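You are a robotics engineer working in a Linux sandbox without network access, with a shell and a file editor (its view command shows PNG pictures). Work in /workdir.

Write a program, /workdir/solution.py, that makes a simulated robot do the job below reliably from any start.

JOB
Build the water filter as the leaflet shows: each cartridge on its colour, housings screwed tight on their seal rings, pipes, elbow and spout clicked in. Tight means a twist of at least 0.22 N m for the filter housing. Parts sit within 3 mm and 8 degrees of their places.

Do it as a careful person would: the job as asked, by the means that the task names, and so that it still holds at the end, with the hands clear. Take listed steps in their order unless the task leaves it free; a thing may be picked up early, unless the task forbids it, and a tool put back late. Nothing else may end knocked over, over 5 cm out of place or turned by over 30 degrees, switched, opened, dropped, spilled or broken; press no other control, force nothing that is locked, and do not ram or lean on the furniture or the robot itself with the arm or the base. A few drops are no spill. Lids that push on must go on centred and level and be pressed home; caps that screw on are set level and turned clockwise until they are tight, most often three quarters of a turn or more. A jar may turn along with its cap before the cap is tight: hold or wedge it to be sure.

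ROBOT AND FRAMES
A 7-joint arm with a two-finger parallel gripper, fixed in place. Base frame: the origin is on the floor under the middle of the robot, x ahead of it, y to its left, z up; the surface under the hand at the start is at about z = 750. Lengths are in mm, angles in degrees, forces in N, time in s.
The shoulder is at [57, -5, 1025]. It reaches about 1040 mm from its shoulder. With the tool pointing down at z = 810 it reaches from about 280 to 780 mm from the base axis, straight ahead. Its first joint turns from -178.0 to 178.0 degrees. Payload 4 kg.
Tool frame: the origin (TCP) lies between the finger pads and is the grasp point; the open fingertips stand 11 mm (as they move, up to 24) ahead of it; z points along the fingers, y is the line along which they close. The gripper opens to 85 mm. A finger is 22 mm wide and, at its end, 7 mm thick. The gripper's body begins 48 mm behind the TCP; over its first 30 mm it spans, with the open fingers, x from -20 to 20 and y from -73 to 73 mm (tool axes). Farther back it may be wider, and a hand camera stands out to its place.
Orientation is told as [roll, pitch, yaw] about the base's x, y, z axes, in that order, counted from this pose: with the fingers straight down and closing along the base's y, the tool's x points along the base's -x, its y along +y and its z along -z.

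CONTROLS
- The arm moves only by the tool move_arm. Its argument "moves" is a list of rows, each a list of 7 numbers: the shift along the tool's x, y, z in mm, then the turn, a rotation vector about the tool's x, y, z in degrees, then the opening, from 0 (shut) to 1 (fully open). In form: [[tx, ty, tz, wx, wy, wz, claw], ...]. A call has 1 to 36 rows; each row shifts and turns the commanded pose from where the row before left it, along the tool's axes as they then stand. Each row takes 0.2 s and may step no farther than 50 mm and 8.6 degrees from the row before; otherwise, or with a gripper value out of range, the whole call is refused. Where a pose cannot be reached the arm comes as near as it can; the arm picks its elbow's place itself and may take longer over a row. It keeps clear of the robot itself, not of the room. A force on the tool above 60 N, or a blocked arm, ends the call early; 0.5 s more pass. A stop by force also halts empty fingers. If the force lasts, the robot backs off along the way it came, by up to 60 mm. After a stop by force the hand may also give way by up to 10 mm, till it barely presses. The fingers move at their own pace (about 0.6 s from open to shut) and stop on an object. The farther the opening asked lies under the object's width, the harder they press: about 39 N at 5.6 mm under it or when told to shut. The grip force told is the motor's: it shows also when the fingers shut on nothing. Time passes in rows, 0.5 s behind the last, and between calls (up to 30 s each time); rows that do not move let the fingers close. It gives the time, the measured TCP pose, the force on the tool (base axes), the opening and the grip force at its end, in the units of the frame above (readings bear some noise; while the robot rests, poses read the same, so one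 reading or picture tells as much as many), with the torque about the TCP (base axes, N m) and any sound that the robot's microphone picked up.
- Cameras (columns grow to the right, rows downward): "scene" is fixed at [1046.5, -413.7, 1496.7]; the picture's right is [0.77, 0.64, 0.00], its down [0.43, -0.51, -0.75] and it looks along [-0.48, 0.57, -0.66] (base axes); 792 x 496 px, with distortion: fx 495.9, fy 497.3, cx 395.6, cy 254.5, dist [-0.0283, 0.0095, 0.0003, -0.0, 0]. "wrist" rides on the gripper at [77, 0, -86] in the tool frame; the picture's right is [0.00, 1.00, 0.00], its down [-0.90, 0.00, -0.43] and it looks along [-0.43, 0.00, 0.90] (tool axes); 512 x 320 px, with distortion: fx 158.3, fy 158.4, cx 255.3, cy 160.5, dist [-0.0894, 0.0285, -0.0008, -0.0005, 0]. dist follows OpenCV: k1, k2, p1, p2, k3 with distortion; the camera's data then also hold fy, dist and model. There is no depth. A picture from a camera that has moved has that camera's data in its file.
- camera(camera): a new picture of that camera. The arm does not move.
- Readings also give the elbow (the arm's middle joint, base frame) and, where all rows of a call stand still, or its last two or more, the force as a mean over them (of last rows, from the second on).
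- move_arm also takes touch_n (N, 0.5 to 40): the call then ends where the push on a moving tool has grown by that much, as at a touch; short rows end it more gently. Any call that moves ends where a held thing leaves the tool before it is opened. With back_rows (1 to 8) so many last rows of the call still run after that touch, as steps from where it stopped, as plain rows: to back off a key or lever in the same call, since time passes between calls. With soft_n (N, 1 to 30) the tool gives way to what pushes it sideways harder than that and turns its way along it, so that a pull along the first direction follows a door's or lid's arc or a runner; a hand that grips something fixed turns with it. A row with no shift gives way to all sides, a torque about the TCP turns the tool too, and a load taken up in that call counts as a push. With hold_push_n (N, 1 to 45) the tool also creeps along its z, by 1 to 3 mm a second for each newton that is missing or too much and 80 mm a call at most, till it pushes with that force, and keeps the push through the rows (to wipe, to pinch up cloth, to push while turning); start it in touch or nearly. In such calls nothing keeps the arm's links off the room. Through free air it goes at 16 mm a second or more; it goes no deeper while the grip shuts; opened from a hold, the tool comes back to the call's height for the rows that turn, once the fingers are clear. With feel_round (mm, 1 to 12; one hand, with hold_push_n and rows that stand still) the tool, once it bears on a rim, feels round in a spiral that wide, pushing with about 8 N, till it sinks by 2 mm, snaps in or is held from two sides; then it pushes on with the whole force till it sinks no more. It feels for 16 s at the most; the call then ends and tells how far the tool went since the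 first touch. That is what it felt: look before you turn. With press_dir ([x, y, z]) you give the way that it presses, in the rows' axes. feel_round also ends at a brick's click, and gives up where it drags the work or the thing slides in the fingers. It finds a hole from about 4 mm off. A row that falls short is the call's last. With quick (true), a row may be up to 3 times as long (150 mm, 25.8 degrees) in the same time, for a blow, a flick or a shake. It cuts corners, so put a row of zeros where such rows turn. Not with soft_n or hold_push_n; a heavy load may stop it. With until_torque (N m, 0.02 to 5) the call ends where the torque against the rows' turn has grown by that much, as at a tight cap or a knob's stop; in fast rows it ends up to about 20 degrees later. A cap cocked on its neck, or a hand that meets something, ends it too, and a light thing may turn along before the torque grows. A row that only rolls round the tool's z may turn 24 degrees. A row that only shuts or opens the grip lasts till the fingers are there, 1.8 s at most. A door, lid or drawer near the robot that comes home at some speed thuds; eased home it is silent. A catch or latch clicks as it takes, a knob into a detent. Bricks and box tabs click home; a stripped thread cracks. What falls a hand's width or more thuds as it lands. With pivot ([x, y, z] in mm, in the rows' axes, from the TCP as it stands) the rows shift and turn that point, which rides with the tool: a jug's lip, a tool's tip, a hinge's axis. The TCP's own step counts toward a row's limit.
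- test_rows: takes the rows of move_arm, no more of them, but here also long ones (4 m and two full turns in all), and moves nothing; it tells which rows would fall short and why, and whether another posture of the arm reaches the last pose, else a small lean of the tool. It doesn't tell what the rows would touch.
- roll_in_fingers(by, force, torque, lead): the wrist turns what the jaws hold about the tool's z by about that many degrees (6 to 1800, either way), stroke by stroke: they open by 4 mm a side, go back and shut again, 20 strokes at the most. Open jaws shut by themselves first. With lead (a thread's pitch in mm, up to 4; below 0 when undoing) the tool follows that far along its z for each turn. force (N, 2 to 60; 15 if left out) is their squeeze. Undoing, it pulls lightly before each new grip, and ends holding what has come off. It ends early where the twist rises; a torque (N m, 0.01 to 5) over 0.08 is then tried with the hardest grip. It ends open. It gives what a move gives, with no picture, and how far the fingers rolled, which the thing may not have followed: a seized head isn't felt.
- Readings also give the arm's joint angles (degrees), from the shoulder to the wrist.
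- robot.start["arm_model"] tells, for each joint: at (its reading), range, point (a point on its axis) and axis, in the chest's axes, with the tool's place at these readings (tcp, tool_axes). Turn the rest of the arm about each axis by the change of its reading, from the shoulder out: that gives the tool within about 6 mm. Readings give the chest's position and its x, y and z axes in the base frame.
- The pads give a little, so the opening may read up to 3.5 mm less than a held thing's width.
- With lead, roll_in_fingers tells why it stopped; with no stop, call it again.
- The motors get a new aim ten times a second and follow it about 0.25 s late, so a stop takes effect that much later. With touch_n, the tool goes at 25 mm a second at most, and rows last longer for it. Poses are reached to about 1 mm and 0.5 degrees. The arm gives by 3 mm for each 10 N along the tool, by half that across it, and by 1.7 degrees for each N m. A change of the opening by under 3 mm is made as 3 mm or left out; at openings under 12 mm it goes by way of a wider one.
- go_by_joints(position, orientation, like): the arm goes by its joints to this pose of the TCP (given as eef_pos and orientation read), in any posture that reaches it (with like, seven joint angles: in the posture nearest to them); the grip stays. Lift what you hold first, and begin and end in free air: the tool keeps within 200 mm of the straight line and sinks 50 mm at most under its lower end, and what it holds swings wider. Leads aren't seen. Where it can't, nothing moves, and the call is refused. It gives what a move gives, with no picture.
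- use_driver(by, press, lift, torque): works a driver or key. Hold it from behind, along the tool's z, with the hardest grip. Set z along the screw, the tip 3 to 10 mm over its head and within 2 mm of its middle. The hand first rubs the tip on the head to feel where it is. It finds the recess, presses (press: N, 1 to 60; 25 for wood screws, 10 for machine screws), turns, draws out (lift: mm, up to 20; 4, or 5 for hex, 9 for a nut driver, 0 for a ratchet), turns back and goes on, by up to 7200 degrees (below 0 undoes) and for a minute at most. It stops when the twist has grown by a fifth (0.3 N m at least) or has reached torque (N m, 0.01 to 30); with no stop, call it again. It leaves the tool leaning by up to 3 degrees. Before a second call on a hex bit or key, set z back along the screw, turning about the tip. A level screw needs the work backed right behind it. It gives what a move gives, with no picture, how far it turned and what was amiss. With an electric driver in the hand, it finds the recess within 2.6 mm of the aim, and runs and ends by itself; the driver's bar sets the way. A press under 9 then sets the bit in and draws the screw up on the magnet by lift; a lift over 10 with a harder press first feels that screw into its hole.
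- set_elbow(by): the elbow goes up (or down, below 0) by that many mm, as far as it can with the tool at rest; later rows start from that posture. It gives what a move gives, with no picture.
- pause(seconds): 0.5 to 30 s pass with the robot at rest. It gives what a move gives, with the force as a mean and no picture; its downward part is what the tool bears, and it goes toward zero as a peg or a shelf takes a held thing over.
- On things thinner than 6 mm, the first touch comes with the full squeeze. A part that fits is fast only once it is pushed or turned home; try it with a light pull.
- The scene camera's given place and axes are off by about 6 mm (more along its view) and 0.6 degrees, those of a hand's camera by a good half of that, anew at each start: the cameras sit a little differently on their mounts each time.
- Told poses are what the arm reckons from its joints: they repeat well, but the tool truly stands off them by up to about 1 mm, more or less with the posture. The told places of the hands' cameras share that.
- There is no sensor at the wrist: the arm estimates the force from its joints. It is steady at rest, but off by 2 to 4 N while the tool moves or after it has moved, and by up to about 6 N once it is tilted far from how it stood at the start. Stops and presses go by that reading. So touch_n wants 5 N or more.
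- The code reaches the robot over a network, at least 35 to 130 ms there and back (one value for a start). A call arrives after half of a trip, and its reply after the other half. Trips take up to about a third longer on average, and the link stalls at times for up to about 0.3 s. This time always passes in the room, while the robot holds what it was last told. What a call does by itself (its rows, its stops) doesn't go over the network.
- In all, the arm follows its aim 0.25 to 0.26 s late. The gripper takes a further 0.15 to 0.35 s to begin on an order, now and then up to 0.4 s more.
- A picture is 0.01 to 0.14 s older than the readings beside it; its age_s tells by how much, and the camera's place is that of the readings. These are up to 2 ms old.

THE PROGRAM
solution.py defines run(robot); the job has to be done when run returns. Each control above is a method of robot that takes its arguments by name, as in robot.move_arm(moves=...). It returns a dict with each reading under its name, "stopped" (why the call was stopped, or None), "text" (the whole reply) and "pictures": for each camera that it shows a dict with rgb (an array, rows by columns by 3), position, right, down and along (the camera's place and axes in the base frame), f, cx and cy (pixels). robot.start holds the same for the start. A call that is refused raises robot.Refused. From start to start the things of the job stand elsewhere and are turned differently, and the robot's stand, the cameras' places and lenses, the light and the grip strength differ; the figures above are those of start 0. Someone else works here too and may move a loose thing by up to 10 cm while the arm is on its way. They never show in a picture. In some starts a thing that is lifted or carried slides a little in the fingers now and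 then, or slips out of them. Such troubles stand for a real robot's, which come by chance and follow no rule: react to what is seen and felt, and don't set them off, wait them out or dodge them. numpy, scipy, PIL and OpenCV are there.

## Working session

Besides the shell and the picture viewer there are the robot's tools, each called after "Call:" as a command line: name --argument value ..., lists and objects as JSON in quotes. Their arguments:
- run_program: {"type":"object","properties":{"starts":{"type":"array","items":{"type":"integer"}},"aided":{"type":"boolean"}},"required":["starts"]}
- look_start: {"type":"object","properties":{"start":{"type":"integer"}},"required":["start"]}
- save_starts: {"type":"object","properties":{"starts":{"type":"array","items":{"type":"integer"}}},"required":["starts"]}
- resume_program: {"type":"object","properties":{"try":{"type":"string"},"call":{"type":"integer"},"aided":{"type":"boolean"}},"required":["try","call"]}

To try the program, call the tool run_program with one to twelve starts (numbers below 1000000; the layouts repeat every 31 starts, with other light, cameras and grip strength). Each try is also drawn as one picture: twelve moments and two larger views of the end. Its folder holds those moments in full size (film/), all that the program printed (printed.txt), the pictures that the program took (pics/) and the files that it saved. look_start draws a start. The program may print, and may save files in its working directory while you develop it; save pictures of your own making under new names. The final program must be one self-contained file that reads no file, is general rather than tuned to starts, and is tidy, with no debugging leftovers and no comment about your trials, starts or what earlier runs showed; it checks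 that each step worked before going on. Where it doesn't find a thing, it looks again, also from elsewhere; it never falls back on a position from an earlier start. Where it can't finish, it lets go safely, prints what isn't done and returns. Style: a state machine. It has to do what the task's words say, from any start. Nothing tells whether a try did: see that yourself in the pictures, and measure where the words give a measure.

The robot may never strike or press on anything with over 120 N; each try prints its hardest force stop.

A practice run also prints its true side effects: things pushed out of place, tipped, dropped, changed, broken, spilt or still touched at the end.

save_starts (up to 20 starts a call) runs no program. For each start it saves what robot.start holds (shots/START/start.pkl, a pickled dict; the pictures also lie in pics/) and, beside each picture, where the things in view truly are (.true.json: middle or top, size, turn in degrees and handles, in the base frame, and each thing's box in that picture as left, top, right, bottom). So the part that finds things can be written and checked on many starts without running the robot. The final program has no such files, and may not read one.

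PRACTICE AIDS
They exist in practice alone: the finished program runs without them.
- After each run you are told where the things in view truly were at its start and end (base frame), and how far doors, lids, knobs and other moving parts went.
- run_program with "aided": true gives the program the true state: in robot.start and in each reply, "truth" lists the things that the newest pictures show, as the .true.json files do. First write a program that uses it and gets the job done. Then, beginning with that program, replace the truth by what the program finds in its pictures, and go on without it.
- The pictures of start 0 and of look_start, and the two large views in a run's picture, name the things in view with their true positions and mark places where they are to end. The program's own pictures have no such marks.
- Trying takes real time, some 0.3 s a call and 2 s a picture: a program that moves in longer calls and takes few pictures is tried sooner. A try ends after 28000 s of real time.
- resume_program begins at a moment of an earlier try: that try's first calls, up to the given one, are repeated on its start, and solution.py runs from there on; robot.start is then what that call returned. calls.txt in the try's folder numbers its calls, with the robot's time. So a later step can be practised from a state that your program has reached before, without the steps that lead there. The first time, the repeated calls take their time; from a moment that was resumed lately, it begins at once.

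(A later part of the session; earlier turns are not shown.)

```bash
cd /workdir; sed -n 331,600p src/k_machine.py
```

```text
        thing = mover.carried
        mover.let_go()
        thing.pose = thing.kind.lying(thing.pose, self.scene.floor(thing.middle))
        return State.LOCATE

    # ------------------------------------------------------------------ seating a part

    def seat(self):
        """Bring the part into its seat and let it go; where it does not go in, try again a little to the side."""
        arm, mover, seating = self.arm, self.mover, self.step.seating
        rim = seating.rim - seating.release
        if seating is SCREWED_ON:
            self.align(seating.rise - 4)
            mover.require(arm.move(raised(self.goal_tool(), rim + 15), 10, touch_n=9))
        self.align(rim + 9)
        crept = 0.0  # how far the rim has pushed the smooth spout up through the fingers
        for offset in RETRY_OFFSETS:
            self.align(rim + 3.5, offset)
            goal, free = raised(self.goal_tool(), -crept), arm.settle()
            seated = self.lower_in(goal, free)
            if self.step.kind is SPOUTS and arm.force[2] - free[2] > 4:
                crept += np.clip(rim - CHAMFER - (arm.tool[2, 3] - goal[2, 3]), 0, 2.5)
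            arm.unload(free)
            if seated or not mover.holds() or not mover.lift(self.goal_tool()[2, 3] + rim + 9 - arm.aim[2, 3]):
                mover.let_go()
                return State.CHECK
        raise Trouble(f'the {self.step.kind.name} does not go into its seat')

    def lower_in(self, goal, free):
        """Lower the part, rocking it under a light push where it binds, until it rests in its seat or clicks in."""
        arm, seating = self.arm, self.step.seating
        push, entered = LIGHT_PUSH if seating is PLUGGED else LIGHT_PUSH / 2, seating.entered - seating.release
        for radius in (1.2, 1.8):
            if not arm.sink(goal, free, push, entered) and self.mover.holds():
                arm.rock((arm.tool @ self.mover.load.pose)[:3, 3], radius)
        if not arm.sink(goal, free, push, entered):
            return False
        if arm.sink(goal, free, 4.5, 1.5 if seating is PLUGGED else -5) and 'snap' not in arm.sounds and arm.force[2] - free[2] < 4:
            return False  # nothing resists: the part has gone past its seat
        if seating is PLUGGED and 'snap' not in arm.sounds:
            arm.sink(goal, free, HELD_PUSH, -3)
        return True

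    def seen_at_seat(self, step, part, views):
        """The best fit of a part in its seat, at any height that it can have there; on a single stem it can lean till it clicks."""
        kind, seating = step.kind, step.seating
        yaws = self.offset(step, part.pose)[5] + np.array([0, -15, 15]) if kind.swivels else [0.0]
        slack = (1.0, 1.0, 2, 8, 8, 1) if kind is RINGS else (0.3, 0.3, 2, 1.2, 1.2, 10 if kind.swivels else 1)
        guesses = [(self.seat_pose(step, height) @ turn(Z, yaw), slack, 0.0)
                   for height in np.arange(seating.home, seating.rim + 2, 4.5) for yaw in yaws]
        if kind.swivels:
            guesses += [(self.seat_pose(step, seating.entered - 1) @ turn(heading(side), 7) @ turn(Z, yaws[0]), LEANING, 0.06)
                        for side in range(0, 360, 45)]
        fits = [(self.scene.refit(Thing(kind, T), views, slack, NEAR, part, T), handicap) for T, slack, handicap in guesses]
        return max(fits, key=lambda pair: pair[0].support - pair[1])[0]

    def look_at_seat(self, step, first=()):
        seat, height = self.seat_pose(step, DECK)[:3, 3], 290 if step.kind is SPOUTS else 225
        views = list(first) + [self.mover.look_at(seat, height, aside=aside) for aside in (90, -90)[len(first):]]
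        fit = self.scene.refit_base(views)
        if fit.support > LIKELY:
            self.scene.move_base(fit.pose)
        return views

    def check(self):
        """See that the part is in its seat, and what it still needs."""
        step, part, arm = self.step, self.part, self.arm
        here = [self.eye.look()] if np.linalg.norm(arm.tool[:3, 3] - part.middle) < 160 else []
        self.views = self.look_at_seat(step, here)
        fit = self.seen_at_seat(step, part, self.views)
        part.pose, miss = fit.pose, self.offset(step, fit.pose)
        if fit.support < DOUBTFUL or not self.entered(step, fit.pose):
            raise Trouble(f'the {step.kind.name} is not in its seat')
        if step.seating is SCREWED_ON:
            return State.SCREW
        if step.seating is SLIPPED_ON and (miss[2] > 4.5 or np.hypot(*miss[3:5]) > 10):
            return State.WIPE
        if step.seating is PLUGGED and 'snap' not in arm.sounds and not self.pressed:
            return State.PRESS
        if step.kind.swivels and abs(miss[5]) > 3:
            return State.SWIVEL
        return self.step_done()

    def step_done(self):
        self.part.pose, self.part.mounted = self.seat_pose(self.step, self.step.seating.home), True
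        self.done.append((self.steps.pop(0), self.part))
        self.troubles = self.transfers = 0
        self.planner.failed, self.scene.snags = [], []
        self.arm.sounds = ''
        return State.NEXT_STEP

    def upright_at_home(self):
        yaw = self.offset(self.step, self.part.pose)[5] if self.step.kind.swivels else 0.0
        return self.seat_pose(self.step, self.step.seating.home) @ turn(Z, yaw)

    def hover(self, push, tool):
        """Bring the fingers to where they begin to press; returns the force that is read there."""
        self.arm.set_opening(push.opening)
        self.mover.travel(backed(tool, STAND_OFF))
        self.mover.require(self.arm.move(tool, 12, touch_n=9))
        self.arm.set_opening(push.width)
        return self.arm.settle()

    def withdraw(self, push, free, height):
        self.arm.unload(free)
        self.arm.set_opening(push.opening)
        self.mover.require(self.arm.rise(height) and self.arm.move(backed(self.arm.tool, STAND_OFF), 15))

    def press(self):
        """Meet a plug where it leans, and push it upright and home with the fingertips."""
        arm = self.arm
        self.count_attempt(3)
        push, goal = self.planner.push(self.part, self.upright_at_home(), self.part.kind.twins)
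        lean = self.part.pose[:3, 2] * [1, 1, 0] * apply(push.pose, (0, 0, fingertip(push.width)))[2]
        free = self.hover(push, shift(lean) @ raised(goal, 12))
        arm.move(raised(goal, 12), 3, touch_n=9)
        arm.move(goal, 4, touch_n=7)
        arm.sink(goal, free, FIRM_PUSH, -6)
        self.pressed = arm.force[2] - free[2] > FIRM_PUSH and arm.tool[2, 3] - goal[2, 3] < 2.2
        self.withdraw(push, free, 5)
        return State.CHECK

    def wipe(self):
        """Wipe a ring off the rim of its neck, outward and down, on the side where it hangs."""
        arm, home = self.arm, self.upright_at_home()
        self.count_attempt(2)
        side = bearing(-self.part.pose[:3, 2])
        push, goal = self.planner.push(self.part, home, [turn(Z, side + more - bearing(home[:3, 0])) for more in (0, 12, -12)])
        above, on_rim, outside = (shift(height * Z - inward * heading(side)) @ goal for inward, height in ((4, 12), (4, 5.5), (0.4, 4.5)))
        free = self.hover(push, above)
        arm.move(on_rim, 3, rest=1, touch_n=9)
        arm.move(outside, 1, rest=1)
        arm.sink(goal, free, LIGHT_PUSH, -1)
        self.withdraw(push, free, 15)
        return State.CHECK

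    def swivel(self):
        """Turn the part in its socket to point the way that the leaflet shows."""
        arm, mover, part = self.arm, self.mover, self.part
        self.count_attempt(2)
        part.pose = self.upright_at_home()
        _, grasp, tools = self.planner.swivel(part, -self.offset(self.step, part.pose)[5])
        arm.set_opening(grasp.opening)
        mover.travel(backed(tools[0], STAND_OFF))
        mover.close_on(part, grasp, tools[0])
        arm.follow(tools[1:], rest=1, touch_n=15)
        mover.let_go()
        return State.CHECK

    def stroke(self):
        """Tool poses on the cap of the tight housing, in steps of a clockwise stroke; the tool leans if it has to."""
        room, centre = self.planner.room(self.part), self.seat_pose(self.step, SCREWED_ON.home + CAP_GRIP)[:3, 3]

        def free(T):
            return room.hand_gap(T, CAP_WIDTH + 12) > 0 and self.arm.kinematics.solve(T, raised(T, 20)) is not None

        for lean in (0, 8, 15, 22, 30):
            grip = shift(0, 0, 11 * np.sin(np.radians(lean))) @ backed(pointing((0, 0, 0), 0, lean), fingertip(CAP_WIDTH))
            left, right = (list(takewhile(free, [shift(centre) @ turn(Z, bearing(centre) + side * angle) @ grip
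                                                 for angle in np.arange(0, 128, STROKE_STEP)])) for side in (1, -1))
            if len(left) + len(right) > 16:
                return left[::-1] + right[1:]
        raise Trouble('the housing cannot be reached')

    def tighten(self):
        """Wind the arm up against the cap in small steps with the hardest grip; tells whether the cap takes the twist."""
        arm = self.arm
        free = arm.torque[2]
        arm.set_opening(0)
        for _ in range(12):
            if arm.torque[2] - free < TIGHT:
                arm.move(about(self.part.pose[:3, 3], turn(Z, -0.4)) @ arm.aim, rest=2)
        held = arm.torque[2]
        arm.set_opening(CAP_WIDTH + 12)
        return held - arm.torque[2] > TIGHT_ENOUGH

    def screw(self):
        """Turn the housing clockwise, stroke by stroke and following its thread down, until it takes the twist."""
        arm, mover, step = self.arm, self.mover, self.step
        self.count_attempt(3)
        arc, height, tight = self.stroke(), max(self.offset(step, self.part.pose)[2], 0.0), False
        quick = angle_between(arc[0][:3, 2], -Z) < 1
        pace = 3 if quick else 1
        arc, descent = arc[::pace], PITCH * STROKE_STEP * pace / 360
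        arm.set_opening(CAP_WIDTH + 12)
        mover.travel(raised(arc[0], height + 20))
        arm.settle()
        mover.require(arm.move(raised(arc[0], height), 7, touch_n=9))
        for _ in range(3 + 200 // (pace * len(arc))):
            arm.set_opening(CAP_WIDTH - 2.8)  # a grip that slips before the thread can suffer
            if arm.width < CAP_WIDTH - 1.8 or arm.width > CAP_WIDTH + 3.5:
                arm.set_opening(CAP_WIDTH + 12)
                raise Trouble('the fingers did not close on the cap')
            heights = np.maximum(height - descent * np.arange(len(arc)), 0)
            stopped = not arm.follow([raised(T, h) for T, h in zip(arc, heights)][1:], until_torque=TIGHT, quick=quick)
            arm.set_opening(CAP_WIDTH + 12)
            reached = int(np.argmin([np.linalg.norm(untwist(inverse(T) @ arm.tool)[3:]) for T in arc]))
            height = heights[reached]
            tight = (stopped or height == 0) and self.tighten()
            if tight:
                break
            mover.require(arm.follow([raised(T, height) for T in arc[reached::-1]], rest=1, quick=quick))
        mover.require(arm.rise(35, step=12))
        fit = self.seen_at_seat(step, self.part, self.look_at_seat(step))
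        self.part.pose = fit.pose
        if fit.support < DOUBTFUL:
            raise Trouble('the housing is not on its neck')
        return self.step_done() if tight and self.offset(step, fit.pose)[2] < 2.8 else State.SCREW

    # ------------------------------------------------------------------ ending

    def inspect(self):
        """See that the parts that show are still as they should be, and take the hand clear."""
        self.arm.set_opening(FULL_WIDTH)
        for at in (INLET, OUTLET):
            step, part = next((step, part) for step, part in self.done if step.at == at)
            fit = self.seen_at_seat(step, part, self.look_at_seat(step))
            miss = self.offset(step, fit.pose)
            if fit.support < DOUBTFUL or abs(miss[5]) > 5 or miss[2] > 3:
                self.inspections += 1
                self.done.remove((step, part))
                self.steps.append(step)
                self.part, part.pose, part.mounted, self.pressed = part, fit.pose, False, False
                return State.CHECK if self.inspections < 4 else State.GIVE_UP
        self.mover.travel(self.mover.viewpoint(self.scene.base[:3, 3], 380))
        print('The water filter is built.')
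        return State.END

    def way_back(self):
        """Where to put the held part down again: as it lay before or, if it has slid too far, with the hand as it stood."""
        load, origin = self.mover.load, self.origin
        tool = origin.pose @ inverse(load.pose)
        if self.arm.kinematics.solve(tool, raised(tool, 20)) is not None and self.mover.room().hand_gap(tool, load.width) > -1:
            return Place(origin.pose)
        before, now = (apply(T, load.shape.skin)[:, 2].min() for T in (origin.pose, origin.tool @ load.pose))
        return Place(raised(origin.tool @ load.pose, max(before - now, 0.0)))

    def recover(self):
        """Put down what the hand holds, get clear of the parts and look at everything anew."""
        arm, mover = self.arm, self.mover
        if not mover.load or arm.width < SHUT:
            mover.carried = mover.load = None
            arm.move(backed(arm.tool, 25), 10)
        elif mover.holds() and self.origin and mover.lift(max(25.0, self.goal_tool()[2, 3] + self.transfer.place.rise - arm.aim[2, 3])):
            self.transfer, self.origin = self.transfer._replace(place=self.way_back()), None
            mover.travel(raised(self.goal_tool(), self.transfer.place.rise))
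            self.set_down()
        else:
            free = arm.force if np.linalg.norm(arm.force) < 6 else np.zeros(3)
            arm.rise(-200, step=8, touch_n=8)
            arm.unload(free)
            mover.let_go()
        return State.FIND_KIT if self.steps is None else State.SURVEY

    def give_up(self):
        names = ['everything'] if self.steps is None else [step.kind.name for step in self.steps] or ['the last inspection']
        print('Not done: ' + ', '.join(names))
        self.recover()
        self.mover.travel(self.mover.room().overhead(self.arm.tool, self.arm.width))
        return State.END


def run(robot):
    Builder(robot).run()
```

```bash
cd /workdir; cat src/h_scene.py src/j_move.py
```

```text
# ---------------------------------------------------------------------------------------------- the scene

SURE, LIKELY, DOUBTFUL = 0.62, 0.48, 0.35  # shares of a part's edges that must be found in the pictures


@dataclass(eq=False)
class Thing:
    kind: Kind
    pose: np.ndarray
    mounted: bool = False

    @property
    def middle(self):
        return apply(self.pose, self.kind.shape.middle)

    @property
    def skin(self):
        return apply(self.pose, self.kind.shape.skin)

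    @property
    def pieces(self):
        return [apply(self.pose, piece) for piece in self.kind.shape.pieces]


def on_tray(T):
    """The level pose on the tray's floor that is nearest to T."""
    return shift(*T[:2, 3], TRAY_Z) @ turn(Z, bearing(T[:3, 0]))


def base_pattern():
    ports = np.array([(*port.start[:2], TRAY_Z + SOCKET_TOP - 4) for port in PORTS if port.colour == BLUE])
    return [Marks(outline(*BASE_HALF - 9, TRAY_Z + DECK, 35), WHITE, True),
            Marks(outline(*BASE_HALF + 12, TRAY_Z + DECK, 35), WHITE, False),
            Marks(ports, WHITE, False), Marks(ports * [1, -1.25, 1], WHITE, True)]


def tray_pattern():
    return [Marks(outline(*TRAY_HALF - inset, TRAY_Z, 45), SLATE, inset > 0) for inset in (-12, -5, 9)]


def stand_pattern():
    def circles(radii):
        return np.array([stand.end + TRAY_Z * Z + radius * heading(angle)
                         for stand, radius in zip(STANDS, radii) for angle in range(0, 360, 60)])

    return [Marks(circles(stand.bore - 2.5 for stand in STANDS), SHADE, True, 2),
            Marks(circles((stand.bore + stand.radius) / 2 for stand in STANDS), SHADE, False)]


def leaflet_pattern():
    def border(inset):
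        xs, zs = np.linspace(-1, 1, 15) * (LEAFLET_HALF - inset), np.linspace(30, 150, 6)
        points = np.vstack([lattice(xs, [0], [inset]), lattice(xs[[0, -1]], [0], zs)])
        return apply(shift(0, 0, TABLE_Z) @ LEAFLET_LEAN, points)

    return [Marks(border(8), WHITE, True), Marks(border(-8), WHITE, False)]


class Scene:
    """Where everything is, as far as it has been seen."""

    def __init__(self):
        self.base = self.tray = self.leaflet = None
        self.things = []
        self.ground = np.zeros((0, 3))  # places where the tray or the table has been seen
        self.snags = []  # poses at which the hand failed to get hold of a part

    def loose(self, kind):
        return [thing for thing in self.things if thing.kind is kind and not thing.mounted]

    def missing(self, kind):
        return kind.count - sum(thing.kind is kind for thing in self.things)

    def fixtures(self):
        """Convex pieces of everything but the parts and the tray."""
        pieces = [] if self.base is None else [apply(self.base, piece) for piece in BASE.pieces]
        if self.leaflet is not None:
            pieces += [apply(self.leaflet, LEAFLET), apply(self.leaflet, LEAFLET_STAND)]
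        return pieces

    def obstacles(self, *without):
        pieces = self.fixtures() + [thing.skin for thing in self.things if thing not in without]
        return np.vstack(pieces + ([] if self.tray is None else [apply(self.tray, TRAY.skin)]) + [np.zeros((0, 3))])

    def floor(self, points):
        """The height of the tray or the table under points."""
        if self.tray is None:
            return np.full(np.shape(points)[:-1], TRAY_Z)
        inside = (np.abs(apply(inverse(self.tray), points)[..., :2]) < TRAY_HALF + 3).all(-1)
        return np.where(inside, TRAY_Z, TABLE_Z)

    def over_base(self, point, margin=0.0):
        return (np.abs(apply(inverse(self.base), point)[:2]) < BASE_HALF + margin).all()

    def unhidden(self, views, point, *without):
        """The views less what other parts in front of a point, the base's ports and the spout's holder hide."""
        def in_front(thing, view):
            eye = view.pose[:3, 3]
            return np.linalg.norm(thing.skin - eye, axis=1).min() < np.linalg.norm(point - eye)

        others = [thing for thing in self.things if thing not in without]
        screens = [(BASE, self.base)] if self.over_base(point, 30) else []
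        screens += [(TRAY, self.tray)] if np.linalg.norm(apply(inverse(self.tray), point)[:2] - HOLDER) < 40 else []
        return [view.without([piece for thing in others if in_front(thing, view) for piece in thing.pieces], screens) for view in views]

    def locate_base(self, views, centre, half):
        """Search for the base; returns how well it fits."""
        guesses = Evidence(views, centre, half, 5.0).search(base_pattern(), range(0, 360, 5), 2, apart=60)
        poses = [shift(0, 0, TRAY_Z) @ guess.pose @ flip for guess in guesses for flip in turns(2)]
        fits = [fit_pose(BASE, guess, views, [12, 12, 0.5, 0.1, 0.1, 4]) for guess in poses]
        return max(fits, key=lambda fit: fit.support)

    def locate_surroundings(self, views):
        evidence = Evidence(views, self.base[:3, 3], 560, 4.0)
        rough = evidence.search(tray_pattern(), range(0, 180, 3))[0].pose
        facing = bearing(rough[:3, 0]) + 180 * (rough[:2, 1] @ rough[:2, 3] < 0)
        guess = Evidence(views, rough[:3, 3], 440, 2.0).search(tray_pattern() + stand_pattern(), facing + np.arange(-2, 2.1, 0.5))[0]
        self.tray = shift(0, 0, TRAY_Z) @ guess.pose
        clear = [view.without([apply(self.base, BASE.skin)]) for view in views]
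        guess = Evidence(clear, self.tray[:3, 3], 680, 4.0).search(leaflet_pattern(), bearing(self.tray[:3, 0]) + np.arange(-40, 41, 2))[0]
        self.leaflet = shift(0, 0, TABLE_Z) @ guess.pose if guess.score > 0.25 else None

    def neck_colours(self, views):
        """The kinds of cartridge in the order of the necks, by the colours of the necks' floors."""
        def match(kind, at):
            points = apply(self.base @ shift(*at, DECK), [12 * heading(angle) for angle in range(0, 360, 30)])[None]
            shown = [(view.sample(view.match[kind.shape.colour[0]], view.project(points)), view.shows(view.project(points))) for view in views]
            return sum((value * seen).sum() for value, seen in shown)

        return max(permutations(CARTRIDGES), key=lambda kinds: sum(match(kind, at) for kind, at in zip(kinds, NECKS)))

    def map_ground(self, views):
        """Note the places on and beside the tray where there is a surface to put things on."""
        places = apply(self.tray, lattice(np.arange(-500, 501, 20), np.arange(-130, 251, 20), [0]))
        evidence = Evidence(views, self.tray[:3, 3], 640, 5.0)
        seen = cv2.blur(evidence.layer(GROUND, round(TRAY_Z / evidence.LEVEL)), (19, 19))
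        i, j = np.rint((places[:, :2] - evidence.corner) / evidence.step).astype(int).T
        places[:, 2] = self.floor(places)
        self.ground = places[(places[:, 2] == TRAY_Z) | (seen[i, j] > 0.75)]

    def move_base(self, new):
        for thing in self.things:
            if thing.mounted:
                thing.pose = new @ inverse(self.base) @ thing.pose
        self.base = new

    def refit_base(self, views, hidden=()):
        """Fit the base anew, looking past the parts on and round it."""
        hidden = list(hidden) + [piece for thing in self.things for piece in thing.pieces if piece[:, 2].max() > TRAY_Z + DECK]
        return fit_pose(BASE, on_tray(self.base), [view.without(hidden) for view in views], [1.5, 1.5, 0.4, 0.15, 0.15, 0.6])

    def refit(self, thing, views, slack=(3, 3, 2, 6, 6, 6), reaches=FAR, same=None, frame=None):
        views = self.unhidden(best_views(views, thing.skin[::7], 4), thing.middle, thing, same)
        if not views:
            return Fit(thing.pose, 0.0, 0.0, 0)
        return fit_pose(thing.kind.shape, thing.pose, views, slack, reaches, frame)

    def measure(self, thing, views, square=True):
        """Fit a loose part anew; if it rests on a known surface, that sets its height."""
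        fit = self.refit(thing, views)
        shape, T = thing.kind.shape, thing.kind.squared(fit.pose) if square else fit.pose
        fit = fit._replace(pose=T)
        slant, lift = (3.5, 4.0) if thing.kind is not SPOUTS else (5, 2.5) if shape.gap(T, self.obstacles(thing)) < 7 else (8, 6.0)
        for rest in thing.kind.rests:
            up = T[:3, :3] @ rest.orientation[2, :3]
            if angle_between(up, Z) < slant:
                T = about(apply(T, shape.middle), aligning(up, Z)) @ T
        skin = apply(T, shape.skin)
        height = (skin[:, 2] - self.floor(skin)).min()
        excess = min((height - level for level in ((0, RAIL_TOP) if thing.kind is RINGS else (0,))), key=abs)
        if abs(excess) < lift:
            resting_fit = self.refit(Thing(thing.kind, raised(T, -excess)), views, (3, 3, 0.1, 0.2, 0.2, 4), (3, 2, 2), thing)
            if resting_fit.support > fit.support - 0.12:
                return resting_fit._replace(support=max(fit.support, resting_fit.support))
        return fit

    def plausible(self, thing):
        """A part neither floats nor passes through another."""
        skin = thing.skin
        height = (skin[:, 2] - self.floor(skin)).min()
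        others = np.vstack([apply(self.base, BASE.skin)] + [other.skin for other in self.things if other is not thing])
        gap = thing.kind.shape.gap(thing.pose, others)
        return height > -6 and gap > -4 and (height < 14 or gap < 5)

    def search(self, kind, views, centre, half, on_deck=False, slant=0):
        """Fits of a kind of part, lying flat or at a slant, at the places where its colours show."""
        floor, around = (TRAY_Z + DECK, WHITE) if on_deck else (TRAY_Z - 1, GROUND)
        known = [piece for thing in self.things for piece in thing.pieces] + ([] if on_deck else self.fixtures())
        evidence = Evidence([view.without(known) for view in views], centre, half, unseen={around: 0.5})
        guesses = []
        for rest in kind.rests:
            for axis in (0, 90, 180, 270) if slant and rest.period > 1 else (0,):
                orientation = turn(heading(axis), slant) @ rest.orientation
                placed = resting(kind.shape, orientation, floor + (RAIL_TOP if kind is RINGS and not slant else 0))
                yaws = np.arange(0, 360 if slant else rest.period, 10 if kind.shape.reach > 60 else 15)
                found = evidence.search(pattern_of(kind.shape, placed, around), yaws, self.missing(kind) + 4)
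                guesses += [guess._replace(pose=guess.pose @ placed) for guess in found
                            if guess.score > 0.08 and np.hypot(*guess.pose[:2, 3]) < 1080]
        guesses = sorted(guesses, key=lambda guess: -guess.score)[:20]
        return [self.refit(Thing(kind, guess.pose), views, (4, 4, 4, 10, 10, 8)) for guess in guesses]

    def adopt(self, kind, fits, least):
        """Take the best of the fits for the parts of the kind that are missing."""
        for fit in sorted(fits, key=lambda each: -each.proof):
            thing = Thing(kind, fit.pose)
            twice = any(np.linalg.norm(thing.middle - other.middle) < 8 for other in self.loose(kind))
            if fit.proof > least and fit.sought > 35 and self.missing(kind) and not twice and self.plausible(thing):
                self.things.append(thing)

    def search_holder(self, views):
        """Add the spout if it stands in its holder, where it mirrors the ground and is hard to see."""
        poses = [self.tray @ shift(*HOLDER, 0) @ turn(Z, yaw) for yaw in range(0, 360, 20)]
        fit = max((self.refit(Thing(SPOUTS, T), views, (1.5, 1.5, 0.2, 1.5, 1.5, 10), frame=T) for T in poses), key=lambda each: each.support)
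        if fit.support > 0.27 and fit.sought > 70:
            self.things.append(Thing(SPOUTS, fit.pose))

    def find_missing(self, views, centre, half, kinds=KINDS, slants=(0, 12, 24, 40, 60), least=LIKELY):
        """Search on the tray and the table and then on the base: for parts that lie flat, then for those that lean."""
        fits = {kind: [] for kind in kinds}
        for slant, on_deck, kind in product(slants, (False, True), kinds):
            if self.missing(kind):
                fits[kind] += self.search(kind, views, *((self.base[:3, 3], 180) if on_deck else (centre, half)), on_deck, slant)
                self.adopt(kind, fits[kind], LIKELY)
            if kind is SPOUTS and self.missing(kind) and not slant and not on_deck:
                self.search_holder(views)
        for kind in kinds:
            self.adopt(kind, fits[kind], least)


# ---------------------------------------------------------------------------------------------- moving about


class Mover:
    """Takes the hand, and the part that it holds, from place to place and looks at things."""

    def __init__(self, arm, eye, scene):
        self.arm, self.eye, self.scene = arm, eye, scene
        self.carried = self.load = None

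    def room(self):
        return Room(self.scene, self.arm.kinematics, self.carried)

    def holds(self):
        return self.load is not None and self.arm.width > max(SHUT, self.load.width - 6)

    def require(self, arrived):
        if self.load and not self.holds():
            raise Trouble(f'the {self.carried.kind.name} slipped out of the fingers')
        if not arrived:
            raise Trouble(f'a move ended early: {self.arm.stopped or "out of reach"}')

    def travel(self, target):
        """Rise, swing over at the travelling height and come down to the target."""
        arm, room = self.arm, self.room()
        step = 25.0 if self.load else 40.0
        high, end = (room.overhead(T, arm.width, self.load) for T in (arm.tool, target))
        solved = arm.kinematics.solve(end)
        if solved is None:
            raise Trouble('the place is out of reach')
        if np.linalg.norm(high[:3, 3] - arm.tool[:3, 3]) > 3:
            self.require(arm.move(high, step) or np.linalg.norm(arm.force) < 15)
        count = int(max(np.abs(solved[0] - arm.joints).max() / 6.5, np.linalg.norm(end[:3, 3] - arm.tool[:3, 3]) / step)) + 1
        shares = np.linspace(0, 1, count + 1)[:, None]
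        path = arm.kinematics.forward(arm.joints + shares * (solved[0] - arm.joints))
        offset = untwist(inverse(path[0]) @ arm.tool)
        path = [room.overhead(T @ twist(offset * (1 - share)), arm.width, self.load) for T, share in zip(path[1:-1], shares[1:])]
        if not arm.follow(path + [end]):
            self.require(np.linalg.norm(arm.force) < 15)
            self.require(arm.move(room.overhead(raised(arm.tool, 50), arm.width, self.load), step) or np.linalg.norm(arm.force) < 15)
            self.require(arm.go_by_joints(room.overhead(raised(end, 50), arm.width, self.load), solved[0]))
            self.require(arm.move(end, step))
        if end[2, 3] > target[2, 3] + 0.5:
            self.require(arm.move(target, 15, touch_n=15))
        self.require(True)

    def viewpoint(self, point, height, aside=0.0, azimuth=0.0, leans=(0, 15, 30, 45)):
        """A tool pose whose camera looks down on a point, from a little to its side; as near to that as the arm can."""
        kinematics, radial, room = self.arm.kinematics, bearing(point), self.room()
        for outward, share in product((0, 60, 120), (1, 0.75, 0.5, 0)):
            facing, tools = radial + share * azimuth, []
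            for lean in leans:
                tool = pointing((0, 0, 0), facing, lean)
                camera = point + height * (Z - np.tan(np.radians(lean - 8)) * heading(facing))
                camera += aside * heading(radial + 90) + outward * heading(radial)
                tools.append(shift(camera - (tool @ self.eye.mount)[:3, 3]) @ tool)
            for tool in sorted(tools, key=lambda T: max(kinematics.stretch(T), kinematics.span - 10)):
                tool = room.overhead(tool, self.arm.width, self.load)
                if kinematics.solve(tool) is not None:
                    return tool
        raise Trouble('the place cannot be looked at')

    def look_at(self, point, height=240.0, **options):
        self.travel(self.viewpoint(point, height, **options))
        return self.eye.look()

    def close_on(self, thing, grasp, tool):
        """Come at a part along the fingers and close them on it."""
        arm = self.arm
        self.require(arm.move(backed(tool, 14), 16, touch_n=15))
        self.require(arm.move(tool, 7, rest=1, touch_n=9) or np.linalg.norm((arm.tool - tool)[:3, 3]) < 1.5)
        arm.set_opening(0)
        arm.follow([arm.aim], rest=1)
        if not -4.5 < arm.width - grasp.width < 4:
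            closed = arm.width
            arm.set_opening(grasp.opening)
            raise Trouble(f'the fingers closed to {closed:.0f} mm, not on the {thing.kind.name}')
        held = inverse(arm.tool) @ thing.pose
        self.carried, self.load = thing, Load(thing.kind.shape, shift(0, -(held @ grasp.pose)[1, 3], 0) @ held, arm.width)

    def lift(self, height):
        """Lift the part straight up; tells whether it came free, and stops pulling if it holds fast."""
        arm, free = self.arm, self.arm.force
        stuck = not arm.rise(height, step=5, touch_n=11) and arm.force[2] < free[2] - 5
        self.require(True)
        if stuck:
            arm.unload(free)
        return not stuck

    def let_go(self):
        """Open the fingers as far as there is room, and draw them back."""
        arm, room, thing = self.arm, self.room(), self.carried
        skin = apply(self.load.pose, self.load.shape.skin)
        way = [arm.tool, *straight(arm.tool, backed(arm.tool, STAND_OFF), 15)]

        def clear(width):
            own = min(box_distance(finger_boxes(width), skin + [0, 0, back]).min() for back in range(0, int(STAND_OFF), 6))
            return min(own - 2, *(room.hand_gap(T, width) for T in way), 3.0)

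        thing.pose = arm.tool @ self.load.pose
        self.carried = self.load = None
        arm.set_opening(max((min(arm.width + play, FULL_WIDTH) for play in (20, 15, 10)), key=clear))
        self.require(arm.move(backed(arm.tool, STAND_OFF), 12))
```

```bash
cd /workdir; cat src/i_plan.py src/e_hand.py
```

```text
# ---------------------------------------------------------------------------------------------- planning

SAFE_Z = TRAY_Z + 145  # the hand and its load travel above this height, and so above every loose part
STAND_OFF = 45.0       # the hand comes at a grasp along its fingers from this far
REGRASP = 3.0          # the cost of putting a part down and taking one anew
WOBBLE = 9.0           # the cost of plugging the spout in by its thin pipe, which turns in the fingers
DETOUR = 16.0          # the cost taken for the rest of a way that is not worked out yet

Load = namedtuple('Load', 'shape pose width')  # pose: the part in the tool frame
Place = namedtuple('Place', 'pose rise seat', defaults=[20.0, False])  # rise: how far the way up from it must be free
Hold = namedtuple('Hold', 'cost twin')
Route = namedtuple('Route', 'cost place')
Stroke = namedtuple('Stroke', 'cost grasp tools')
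Transfer = namedtuple('Transfer', 'cost thing grasp twin place')
NO_HOLD, NO_ROUTE, NO_TRANSFER = Hold(np.inf, None), Route(np.inf, None), Transfer(np.inf, None, None, None, None)


class Room:
    """The free space round the hand and its load."""

    def __init__(self, scene, kinematics, *without):
        self.scene, self.kinematics = scene, kinematics
        self.points = scene.obstacles(*without)

    def hand_gap(self, tool, width):
        """How much room the hand has to spare; negative if it is too near to something."""
        boxes = hand_boxes(width)
        corners = apply(tool, box_corners(boxes))
        gaps = (corners[..., 2] - self.scene.floor(corners)).min(1)
        if (gaps > BOX_MARGINS).all():
            near = apply(inverse(tool), self.points[self.points[:, 2] > corners[..., 2].min() - HORIZON])
            near = near[((near > boxes[:, 0].min(0) - HORIZON) & (near < boxes[:, 1].max(0) + HORIZON)).all(1)]
            gaps = np.minimum(gaps, box_distance(boxes, near))
        return min((gaps - BOX_MARGINS).min(), HORIZON)

    def above(self, tool, width, load=None, extra=0.0):
        """The pose raised to the travelling height, and drawn in if it is then out of reach."""
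        points = box_corners(hand_boxes(width)).reshape(-1, 3)
        if load:
            points = np.vstack([points, apply(load.pose, load.shape.skin[::5])])
        return self.kinematics.within_reach(raised(tool, max(0.0, SAFE_Z - apply(tool, points)[:, 2].min()) + extra))

    def overhead(self, tool, width, load=None):
        """The same, but raised further where something tall is near."""
        for extra in range(0, 240, 15):
            high = self.above(tool, width, load, extra)
            if self.hand_gap(high, width) > 10 and not (load and load.shape.gap(high @ load.pose, self.points) < 8):
                return high
        raise Trouble('there is no free way')

    def access(self, shape, tool, grasp, rise):
        """The cost of taking or leaving a part with the tool there: open along the fingers, and upward with the part."""
        gap = self.hand_gap(tool, grasp.opening)
        if gap < -grasp.leeway:
            return np.inf
        back, lifted = backed(tool, STAND_OFF), raised(tool, rise)
        high_back, high = self.above(back, grasp.opening), self.above(lifted, grasp.width)
        if self.kinematics.solve(high_back, back, tool, lifted, high) is None:
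            return np.inf
        way_in = [tool] + straight(tool, back, 23) + straight(back, raised(high_back, 40), 30)
        own = np.vstack([apply(inverse(T) @ tool @ inverse(grasp.pose), shape.skin[::3]) for T in way_in])
        if (box_distance(hand_boxes(grasp.opening), own[own[:, 2] < fingertip(grasp.opening)]) < OWN_MARGINS).any():
            return np.inf
        for T in straight(tool, back, 23) + straight(back, high_back) + straight(tool, lifted, 35) + straight(lifted, high):
            gap = min(gap, self.hand_gap(T, grasp.opening))
            if gap < -grasp.leeway:
                return np.inf
        return 1.5 * float(ramp(gap, 4, 0)) + 4 * max(-gap, 0.0)

    def hold(self, kind, place, grasp, twins=None):
        """The cheapest of the twin ways to hold a part at a place by a grasp; one that swivels fits its seat any way round."""
        options, twins = [], [(twin, 0.0) for twin in twins or kind.twins]
        if place.seat and kind.swivels:
            twins += [(turn(Z, yaw), REGRASP + abs(yaw) / 120) for yaw in range(-165, 181, 15) if yaw]
        for twin, extra in twins:
            tool = place.pose @ twin @ grasp.pose
            stretch = self.kinematics.stretch(np.array([tool, raised(tool, place.rise)])).max()
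            lean = angle_between(tool[:3, 2], -Z)
            joints = self.kinematics.solve(tool) if lean < 70 and stretch < self.kinematics.span else None
            if joints is not None:
                strain = ramp(stretch, self.kinematics.span - 25, self.kinematics.span) + abs(joints[0, 2]) / 60
                strain += REGRASP * sum(np.linalg.norm(untwist(inverse(snag) @ tool)) < 25 for snag in self.scene.snags)
                options.append(Hold(extra + (lean / 45) ** 2 + 0.7 * (joints[0, 6] / 160) ** 2 + strain, twin))
        best = NO_HOLD
        for cost, twin in sorted(options, key=lambda option: option.cost):
            if cost < best.cost:
                cost += self.access(kind.shape, place.pose @ twin @ grasp.pose, grasp, place.rise)
                best = Hold(cost, twin) if cost < best.cost else best
        return best

    def free_spots(self, kind, count, away_from=None):
        """The roomiest places, well apart, where a part can be put down."""
        spots = self.scene.ground
        spots = spots[(np.abs(np.hypot(*spots[:, :2].T) - 540) < 180)]
        if away_from is not None:
            spots = spots[np.linalg.norm(spots[:, :2] - away_from[:2], axis=1) > 190]
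        tall = self.points[self.points[:, 2] > TRAY_Z + 12]
        room = np.minimum(KDTree(tall[:, :2]).query(spots[:, :2])[0], 140)
        flat = KDTree(self.points[:, :2]).query(spots[:, :2])[0]
        room = np.where(flat > min(kind.shape.reach + 6, 45), room + 0.2 * np.minimum(flat, 80), 0)
        chosen = []
        while len(chosen) < count and room.size and room.max() > 50:
            chosen.append(spots[room.argmax()])
            room[np.linalg.norm(spots - chosen[-1], axis=1) < 90] = 0
        return chosen

    def parking_places(self, kind, T, count, away_from=None):
        """Places to put down a part that is now turned like T: each as it will come to rest, and as it is held now.

        A round part that lies can also be stood up; one that stands on a single stem must be laid down.
        """
        rest = kind.nearest_rest(T)
        if kind.swivels and rest.orientation is UPRIGHT:
            ways = [[turn(Z, yaw) @ other.orientation] for other in kind.rests if other is not rest for yaw in range(0, 360, 45)]
        else:
            as_held = rest.orientation @ aligning(T[2, :3], rest.orientation[2, :3])
            ways = [[turn(Z, yaw) @ rest.orientation, turn(Z, yaw) @ as_held] for yaw in np.arange(0, rest.period, 45)]
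        if kind.round and rest.orientation is not UPRIGHT:
            ways.append([UPRIGHT])
        stops = [[Place(shift(*spot[:2], 0) @ resting(kind.shape, orientation, spot[2] + 2 * k)) for k, orientation in enumerate(way)]
                 for spot, way in product(self.free_spots(kind, count, away_from), ways)]
        return [stop for stop in stops if kind.shape.gap(stop[0].pose, self.points) > 4]


class Planner:
    """Chooses the next transfer that brings a part nearer to its goal: directly, by way of a new grasp, or after
    another part has been moved out of the way."""

    def __init__(self, scene, kinematics):
        self.scene, self.kinematics = scene, kinematics
        self.failed = []  # (kind, grasp) of picks that went wrong

    def room(self, *without):
        return Room(self.scene, self.kinematics, *without)

    def doubt(self, kind, grasp):
        return 2.5 * sum(kind is other and np.abs(untwist(inverse(bad.pose) @ grasp.pose)).max() < 8 for other, bad in self.failed)

    @staticmethod
    def lift(kind):
        """How far a part goes straight up to come free of what it stands in."""
        return 40.0 if kind is SPOUTS else 20.0

    def starts(self, thing, grasps, *without):
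        """How each grasp can take the part where it is."""
        room, place = self.room(thing, *without), Place(thing.pose, self.lift(thing.kind))
        return [room.hold(thing.kind, place, grasp) for grasp in grasps]

    def ease(self, thing):
        return min(hold.cost + grasp.cost for grasp, hold in zip(thing.kind.grasps, self.starts(thing, thing.kind.grasps)))

    def cheapest(self, thing, grasps, starts, routes):
        options = [Transfer(hold.cost + grasp.cost + route.cost + self.doubt(thing.kind, grasp), thing, grasp, hold.twin, route.place)
                   for grasp, hold, route in zip(grasps, starts, routes) if np.isfinite(hold.cost + route.cost)]
        return min(options, key=lambda transfer: transfer.cost, default=NO_TRANSFER)

    @staticmethod
    def route(room, kind, place, grasp, onward=0.0):
        cost, twin = room.hold(kind, place, grasp)
        return NO_ROUTE if twin is None else Route(cost + onward, place._replace(pose=place.pose @ twin))

    def by_way_of(self, room, kind, grasps, routes, stops, usable, limit=np.inf):
        """The routes, bettered for the usable grasps by leaving the part at a stop and taking it anew.

        A stop lists the place where the part comes to rest, then any others at which it may be let go for that.
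        """
        better = list(routes)
        takers = sorted(zip(kind.grasps, routes), key=lambda pair: pair[0].cost + pair[1].cost)
        for stop in stops:
            onward = limit
            for grasp, route in takers:
                if grasp.cost + route.cost < onward:
                    onward = min(onward, room.hold(kind, stop[0], grasp).cost + grasp.cost + route.cost)
            for i, (k, place) in product(usable, enumerate(stop)):
                if onward + REGRASP + k < better[i].cost:
                    better[i] = min(better[i], self.route(room, kind, place, grasps[i], onward + REGRASP + k), key=lambda r: r.cost)
        return better

    def aside(self, thing, away_from, effort=PLAIN):
        """The transfer that takes a part to a free spot."""
        room, grasps = self.room(thing), thing.kind.grasps_for(thing.pose, effort)
        starts = self.starts(thing, grasps)
        usable = [i for i, hold in enumerate(starts) if hold.twin is not None]
        stops = room.parking_places(thing.kind, thing.pose, 2, away_from)
        routes = self.by_way_of(room, thing.kind, grasps, [NO_ROUTE] * len(grasps), stops, usable, 0.0)
        return self.cheapest(thing, grasps, starts, routes)

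    def neighbours(self, thing, point):
        """The other loose parts, from the nearest to a point onward."""
        return sorted((other for other in self.scene.things if other is not thing and not other.mounted),
                      key=lambda other: np.linalg.norm(other.middle[:2] - point[:2]))

    def plan(self, thing, goal):
        transfers = (self.plan_with(thing, goal, effort) for effort in (PLAIN, SKEWED, CRAMPED))
        return next((transfer for transfer in transfers if transfer is not NO_TRANSFER), NO_TRANSFER)

    def plan_with(self, thing, goal, effort):
        kind, room, grasps = thing.kind, self.room(thing), thing.kind.grasps_for(thing.pose, effort)
        routes = [self.route(room, kind, goal, grasp, WOBBLE * (kind is SPOUTS and grasp.width < 12)) for grasp in kind.grasps]
        routes += [NO_ROUTE] * (len(grasps) - len(routes))
        for other, height in product(self.neighbours(thing, goal.pose[:3, 3]), np.linspace(0, goal.rise, 3)):
            gap = kind.shape.distance(apply(inverse(raised(goal.pose, height)), other.skin)).min()
            if gap < (120 if all(route is NO_ROUTE for route in routes) else 1):
                return self.aside(other, goal.pose[:3, 3], effort)
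        starts = self.starts(thing, grasps)
        best = self.cheapest(thing, grasps, starts, routes)
        if best.cost > (REGRASP + 2) * (2 if kind.swivels else 1):
            usable = [i for i, hold in enumerate(starts) if hold.twin is not None]
            parked = self.by_way_of(room, kind, grasps, routes, room.parking_places(kind, thing.pose, 3), usable, DETOUR)
            best = self.cheapest(thing, grasps, starts, parked)
        return self.after_clearing(thing, grasps, routes, best)

    def push(self, thing, home, twins):
        """The best way to press a part home, and the tool's pose once it is there."""
        room = self.room(thing)
        options = [(room.hold(thing.kind, Place(home), push, twins), push) for push in thing.kind.pushes]
        hold, push = min(options, key=lambda option: option[0].cost)
        if hold.twin is None:
            raise Trouble(f'the {thing.kind.name} cannot be pressed')
        return push, home @ hold.twin @ push.pose

    def swivel(self, thing, angle):
        """The grasp, and the tool's poses, that turn a seated part by as much of an angle as one stroke can."""
        room, best = self.room(thing), Stroke(np.inf, None, None)
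        for grasp, whole in product(thing.kind.grasps_for(thing.pose, SKEWED), (angle, angle - 360 * np.sign(angle))):
            cost = grasp.cost + abs(whole) / 120
            if cost < best.cost:
                cost += room.hold(thing.kind, Place(thing.pose, 0.0), grasp).cost
            if cost < best.cost:
                tools = [thing.pose @ turn(Z, part) @ grasp.pose for part in np.linspace(0, whole, 2 + int(abs(whole) / 6))]
                free = list(takewhile(lambda T: self.kinematics.solve(tools[0], T) is not None and room.hand_gap(T, grasp.width) > 0, tools))
                while len(free) > 1 and np.isinf(room.access(thing.kind.shape, free[-1], grasp, 0.0)):
                    free.pop()
                left = abs(whole) * (len(tools) - len(free)) / (len(tools) - 1)
                cost += (left > 0) * (REGRASP + left / 15)
                best = Stroke(cost, grasp, free) if len(free) > 1 and cost < best.cost else best
        if best.grasp is None:
            raise Trouble(f'the {thing.kind.name} cannot be turned')
        return best

    def after_clearing(self, thing, grasps, routes, best):
        """The first move of a cheaper plan that takes neighbours out of the way, if there is one."""
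        if best.cost < REGRASP:
            return best
        near, routes = self.neighbours(thing, thing.middle)[:4], [route._replace(cost=min(route.cost, DETOUR)) for route in routes]

        def cost_without(*group):
            return self.cheapest(thing, grasps, self.starts(thing, grasps, *group), routes).cost

        ideal, plain = cost_without(*near), cost_without()
        for group in (group for size in (1, 2, 3) for group in combinations(near, size)):
            if ideal + REGRASP * len(group) < min(best.cost, plain):
                cost = cost_without(*group) + REGRASP * (len(group) - 1)
                if cost + REGRASP < min(best.cost, plain):
                    clearing = min((self.aside(other, thing.middle) for other in group), key=lambda transfer: transfer.cost)
                    best = min(best, clearing._replace(cost=cost + clearing.cost), key=lambda transfer: transfer.cost)
        return best


# ---------------------------------------------------------------------------------------------- the hand

FULL_WIDTH, SHUT = 85.0, 2.5


def fingertip(width):
    """How far the fingertips stand ahead of the TCP: the fingers swing forward as they close."""
    return 11 + 0.95 * (np.sqrt(57.15 ** 2 - (width / 2 - 4.9) ** 2) - 43.04)


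def finger_boxes(width):
    """Boxes (lowest corner, highest corner) round both fingers in the tool frame; the pads come first."""
    half, tip = width / 2, fingertip(width)
    boxes = []
    for x, inner, outer, back, front in (
            (11, half, half + 7.5, tip - 20, tip),
            (7.5, half + 5, half + 12.5, tip - 20, tip - 4),
            (11, half, half + 13, tip - 38, tip - 20),
            (14, half + 2, half + 22, tip - 46, tip - 34),
            (20, half + 2, half + 32, tip - 60, tip - 42),
            (20, min(half + 2, 0.5 * half + 6), max(half + 32, 58 + 0.3 * half), -95, tip - 60)):
        boxes += [((-x, inner, back), (x, outer, front)), ((-x, -outer, back), (x, -inner, front))]
    return np.array(boxes)


BODY_BOXES = np.array([
    ((-22, -38, -100), (22, 38, -60)),       # palm
    ((-40, -42, -150), (40, 42, -96)),       # gripper housing
    ((-47, -47, -340), (47, 47, -140)),      # wrist
    ((60, -22, -122), (100, 22, -78)),       # hand camera
    ((30, -15, -140), (80, 15, -102)),       # its bracket
    ((30, -48, -200), (90, 48, -143)),       # sensor head on the wrist
    ((-60, -26, -140), (-30, 26, -88)),      # block opposite the camera
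], float)


def hand_boxes(width):
    return np.vstack([finger_boxes(width), BODY_BOXES])


BOX_MARGINS = np.repeat([1.0, 0.3, 2.0, 3.0, 4.0, 5.0, 8.0], [2] * 6 + [len(BODY_BOXES)])
OWN_MARGINS = np.repeat([-0.5, 5.0], [12, len(BODY_BOXES)])  # toward the part that the hand comes for


def box_corners(boxes):
    picks = np.array([[i, j, k] for i in (0, 1) for j in (0, 1) for k in (0, 1)])
    return boxes[:, picks, np.arange(3)]


def box_distance(boxes, points):
    """The distance from each box to the nearest of the points; negative if one is inside."""
    if not len(points):
        return np.full(len(boxes), np.inf)
    gap = np.maximum(boxes[:, None, 0] - points, points - boxes[:, None, 1])
    return (np.linalg.norm(np.maximum(gap, 0), axis=2) + np.minimum(gap.max(2), 0)).min(1)


def mask_hand(view, tool, width):
    """Mark the pixels that the hand covers."""
    view.free[:] = 1
    for corners in box_corners(np.vstack([finger_boxes(width), BODY_BOXES[:1]])):
        points = np.vstack([(corners[:, None] * (1 - k) + corners * k).reshape(-1, 3) for k in (0, 0.25, 0.5)])
        outline = cv2.convexHull(np.int32(view.project(apply(tool, points)) * 8))
        cv2.fillConvexPoly(view.free, outline, 0, shift=3)
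    view.free = cv2.erode(view.free, np.ones((3, 3), np.uint8))
```

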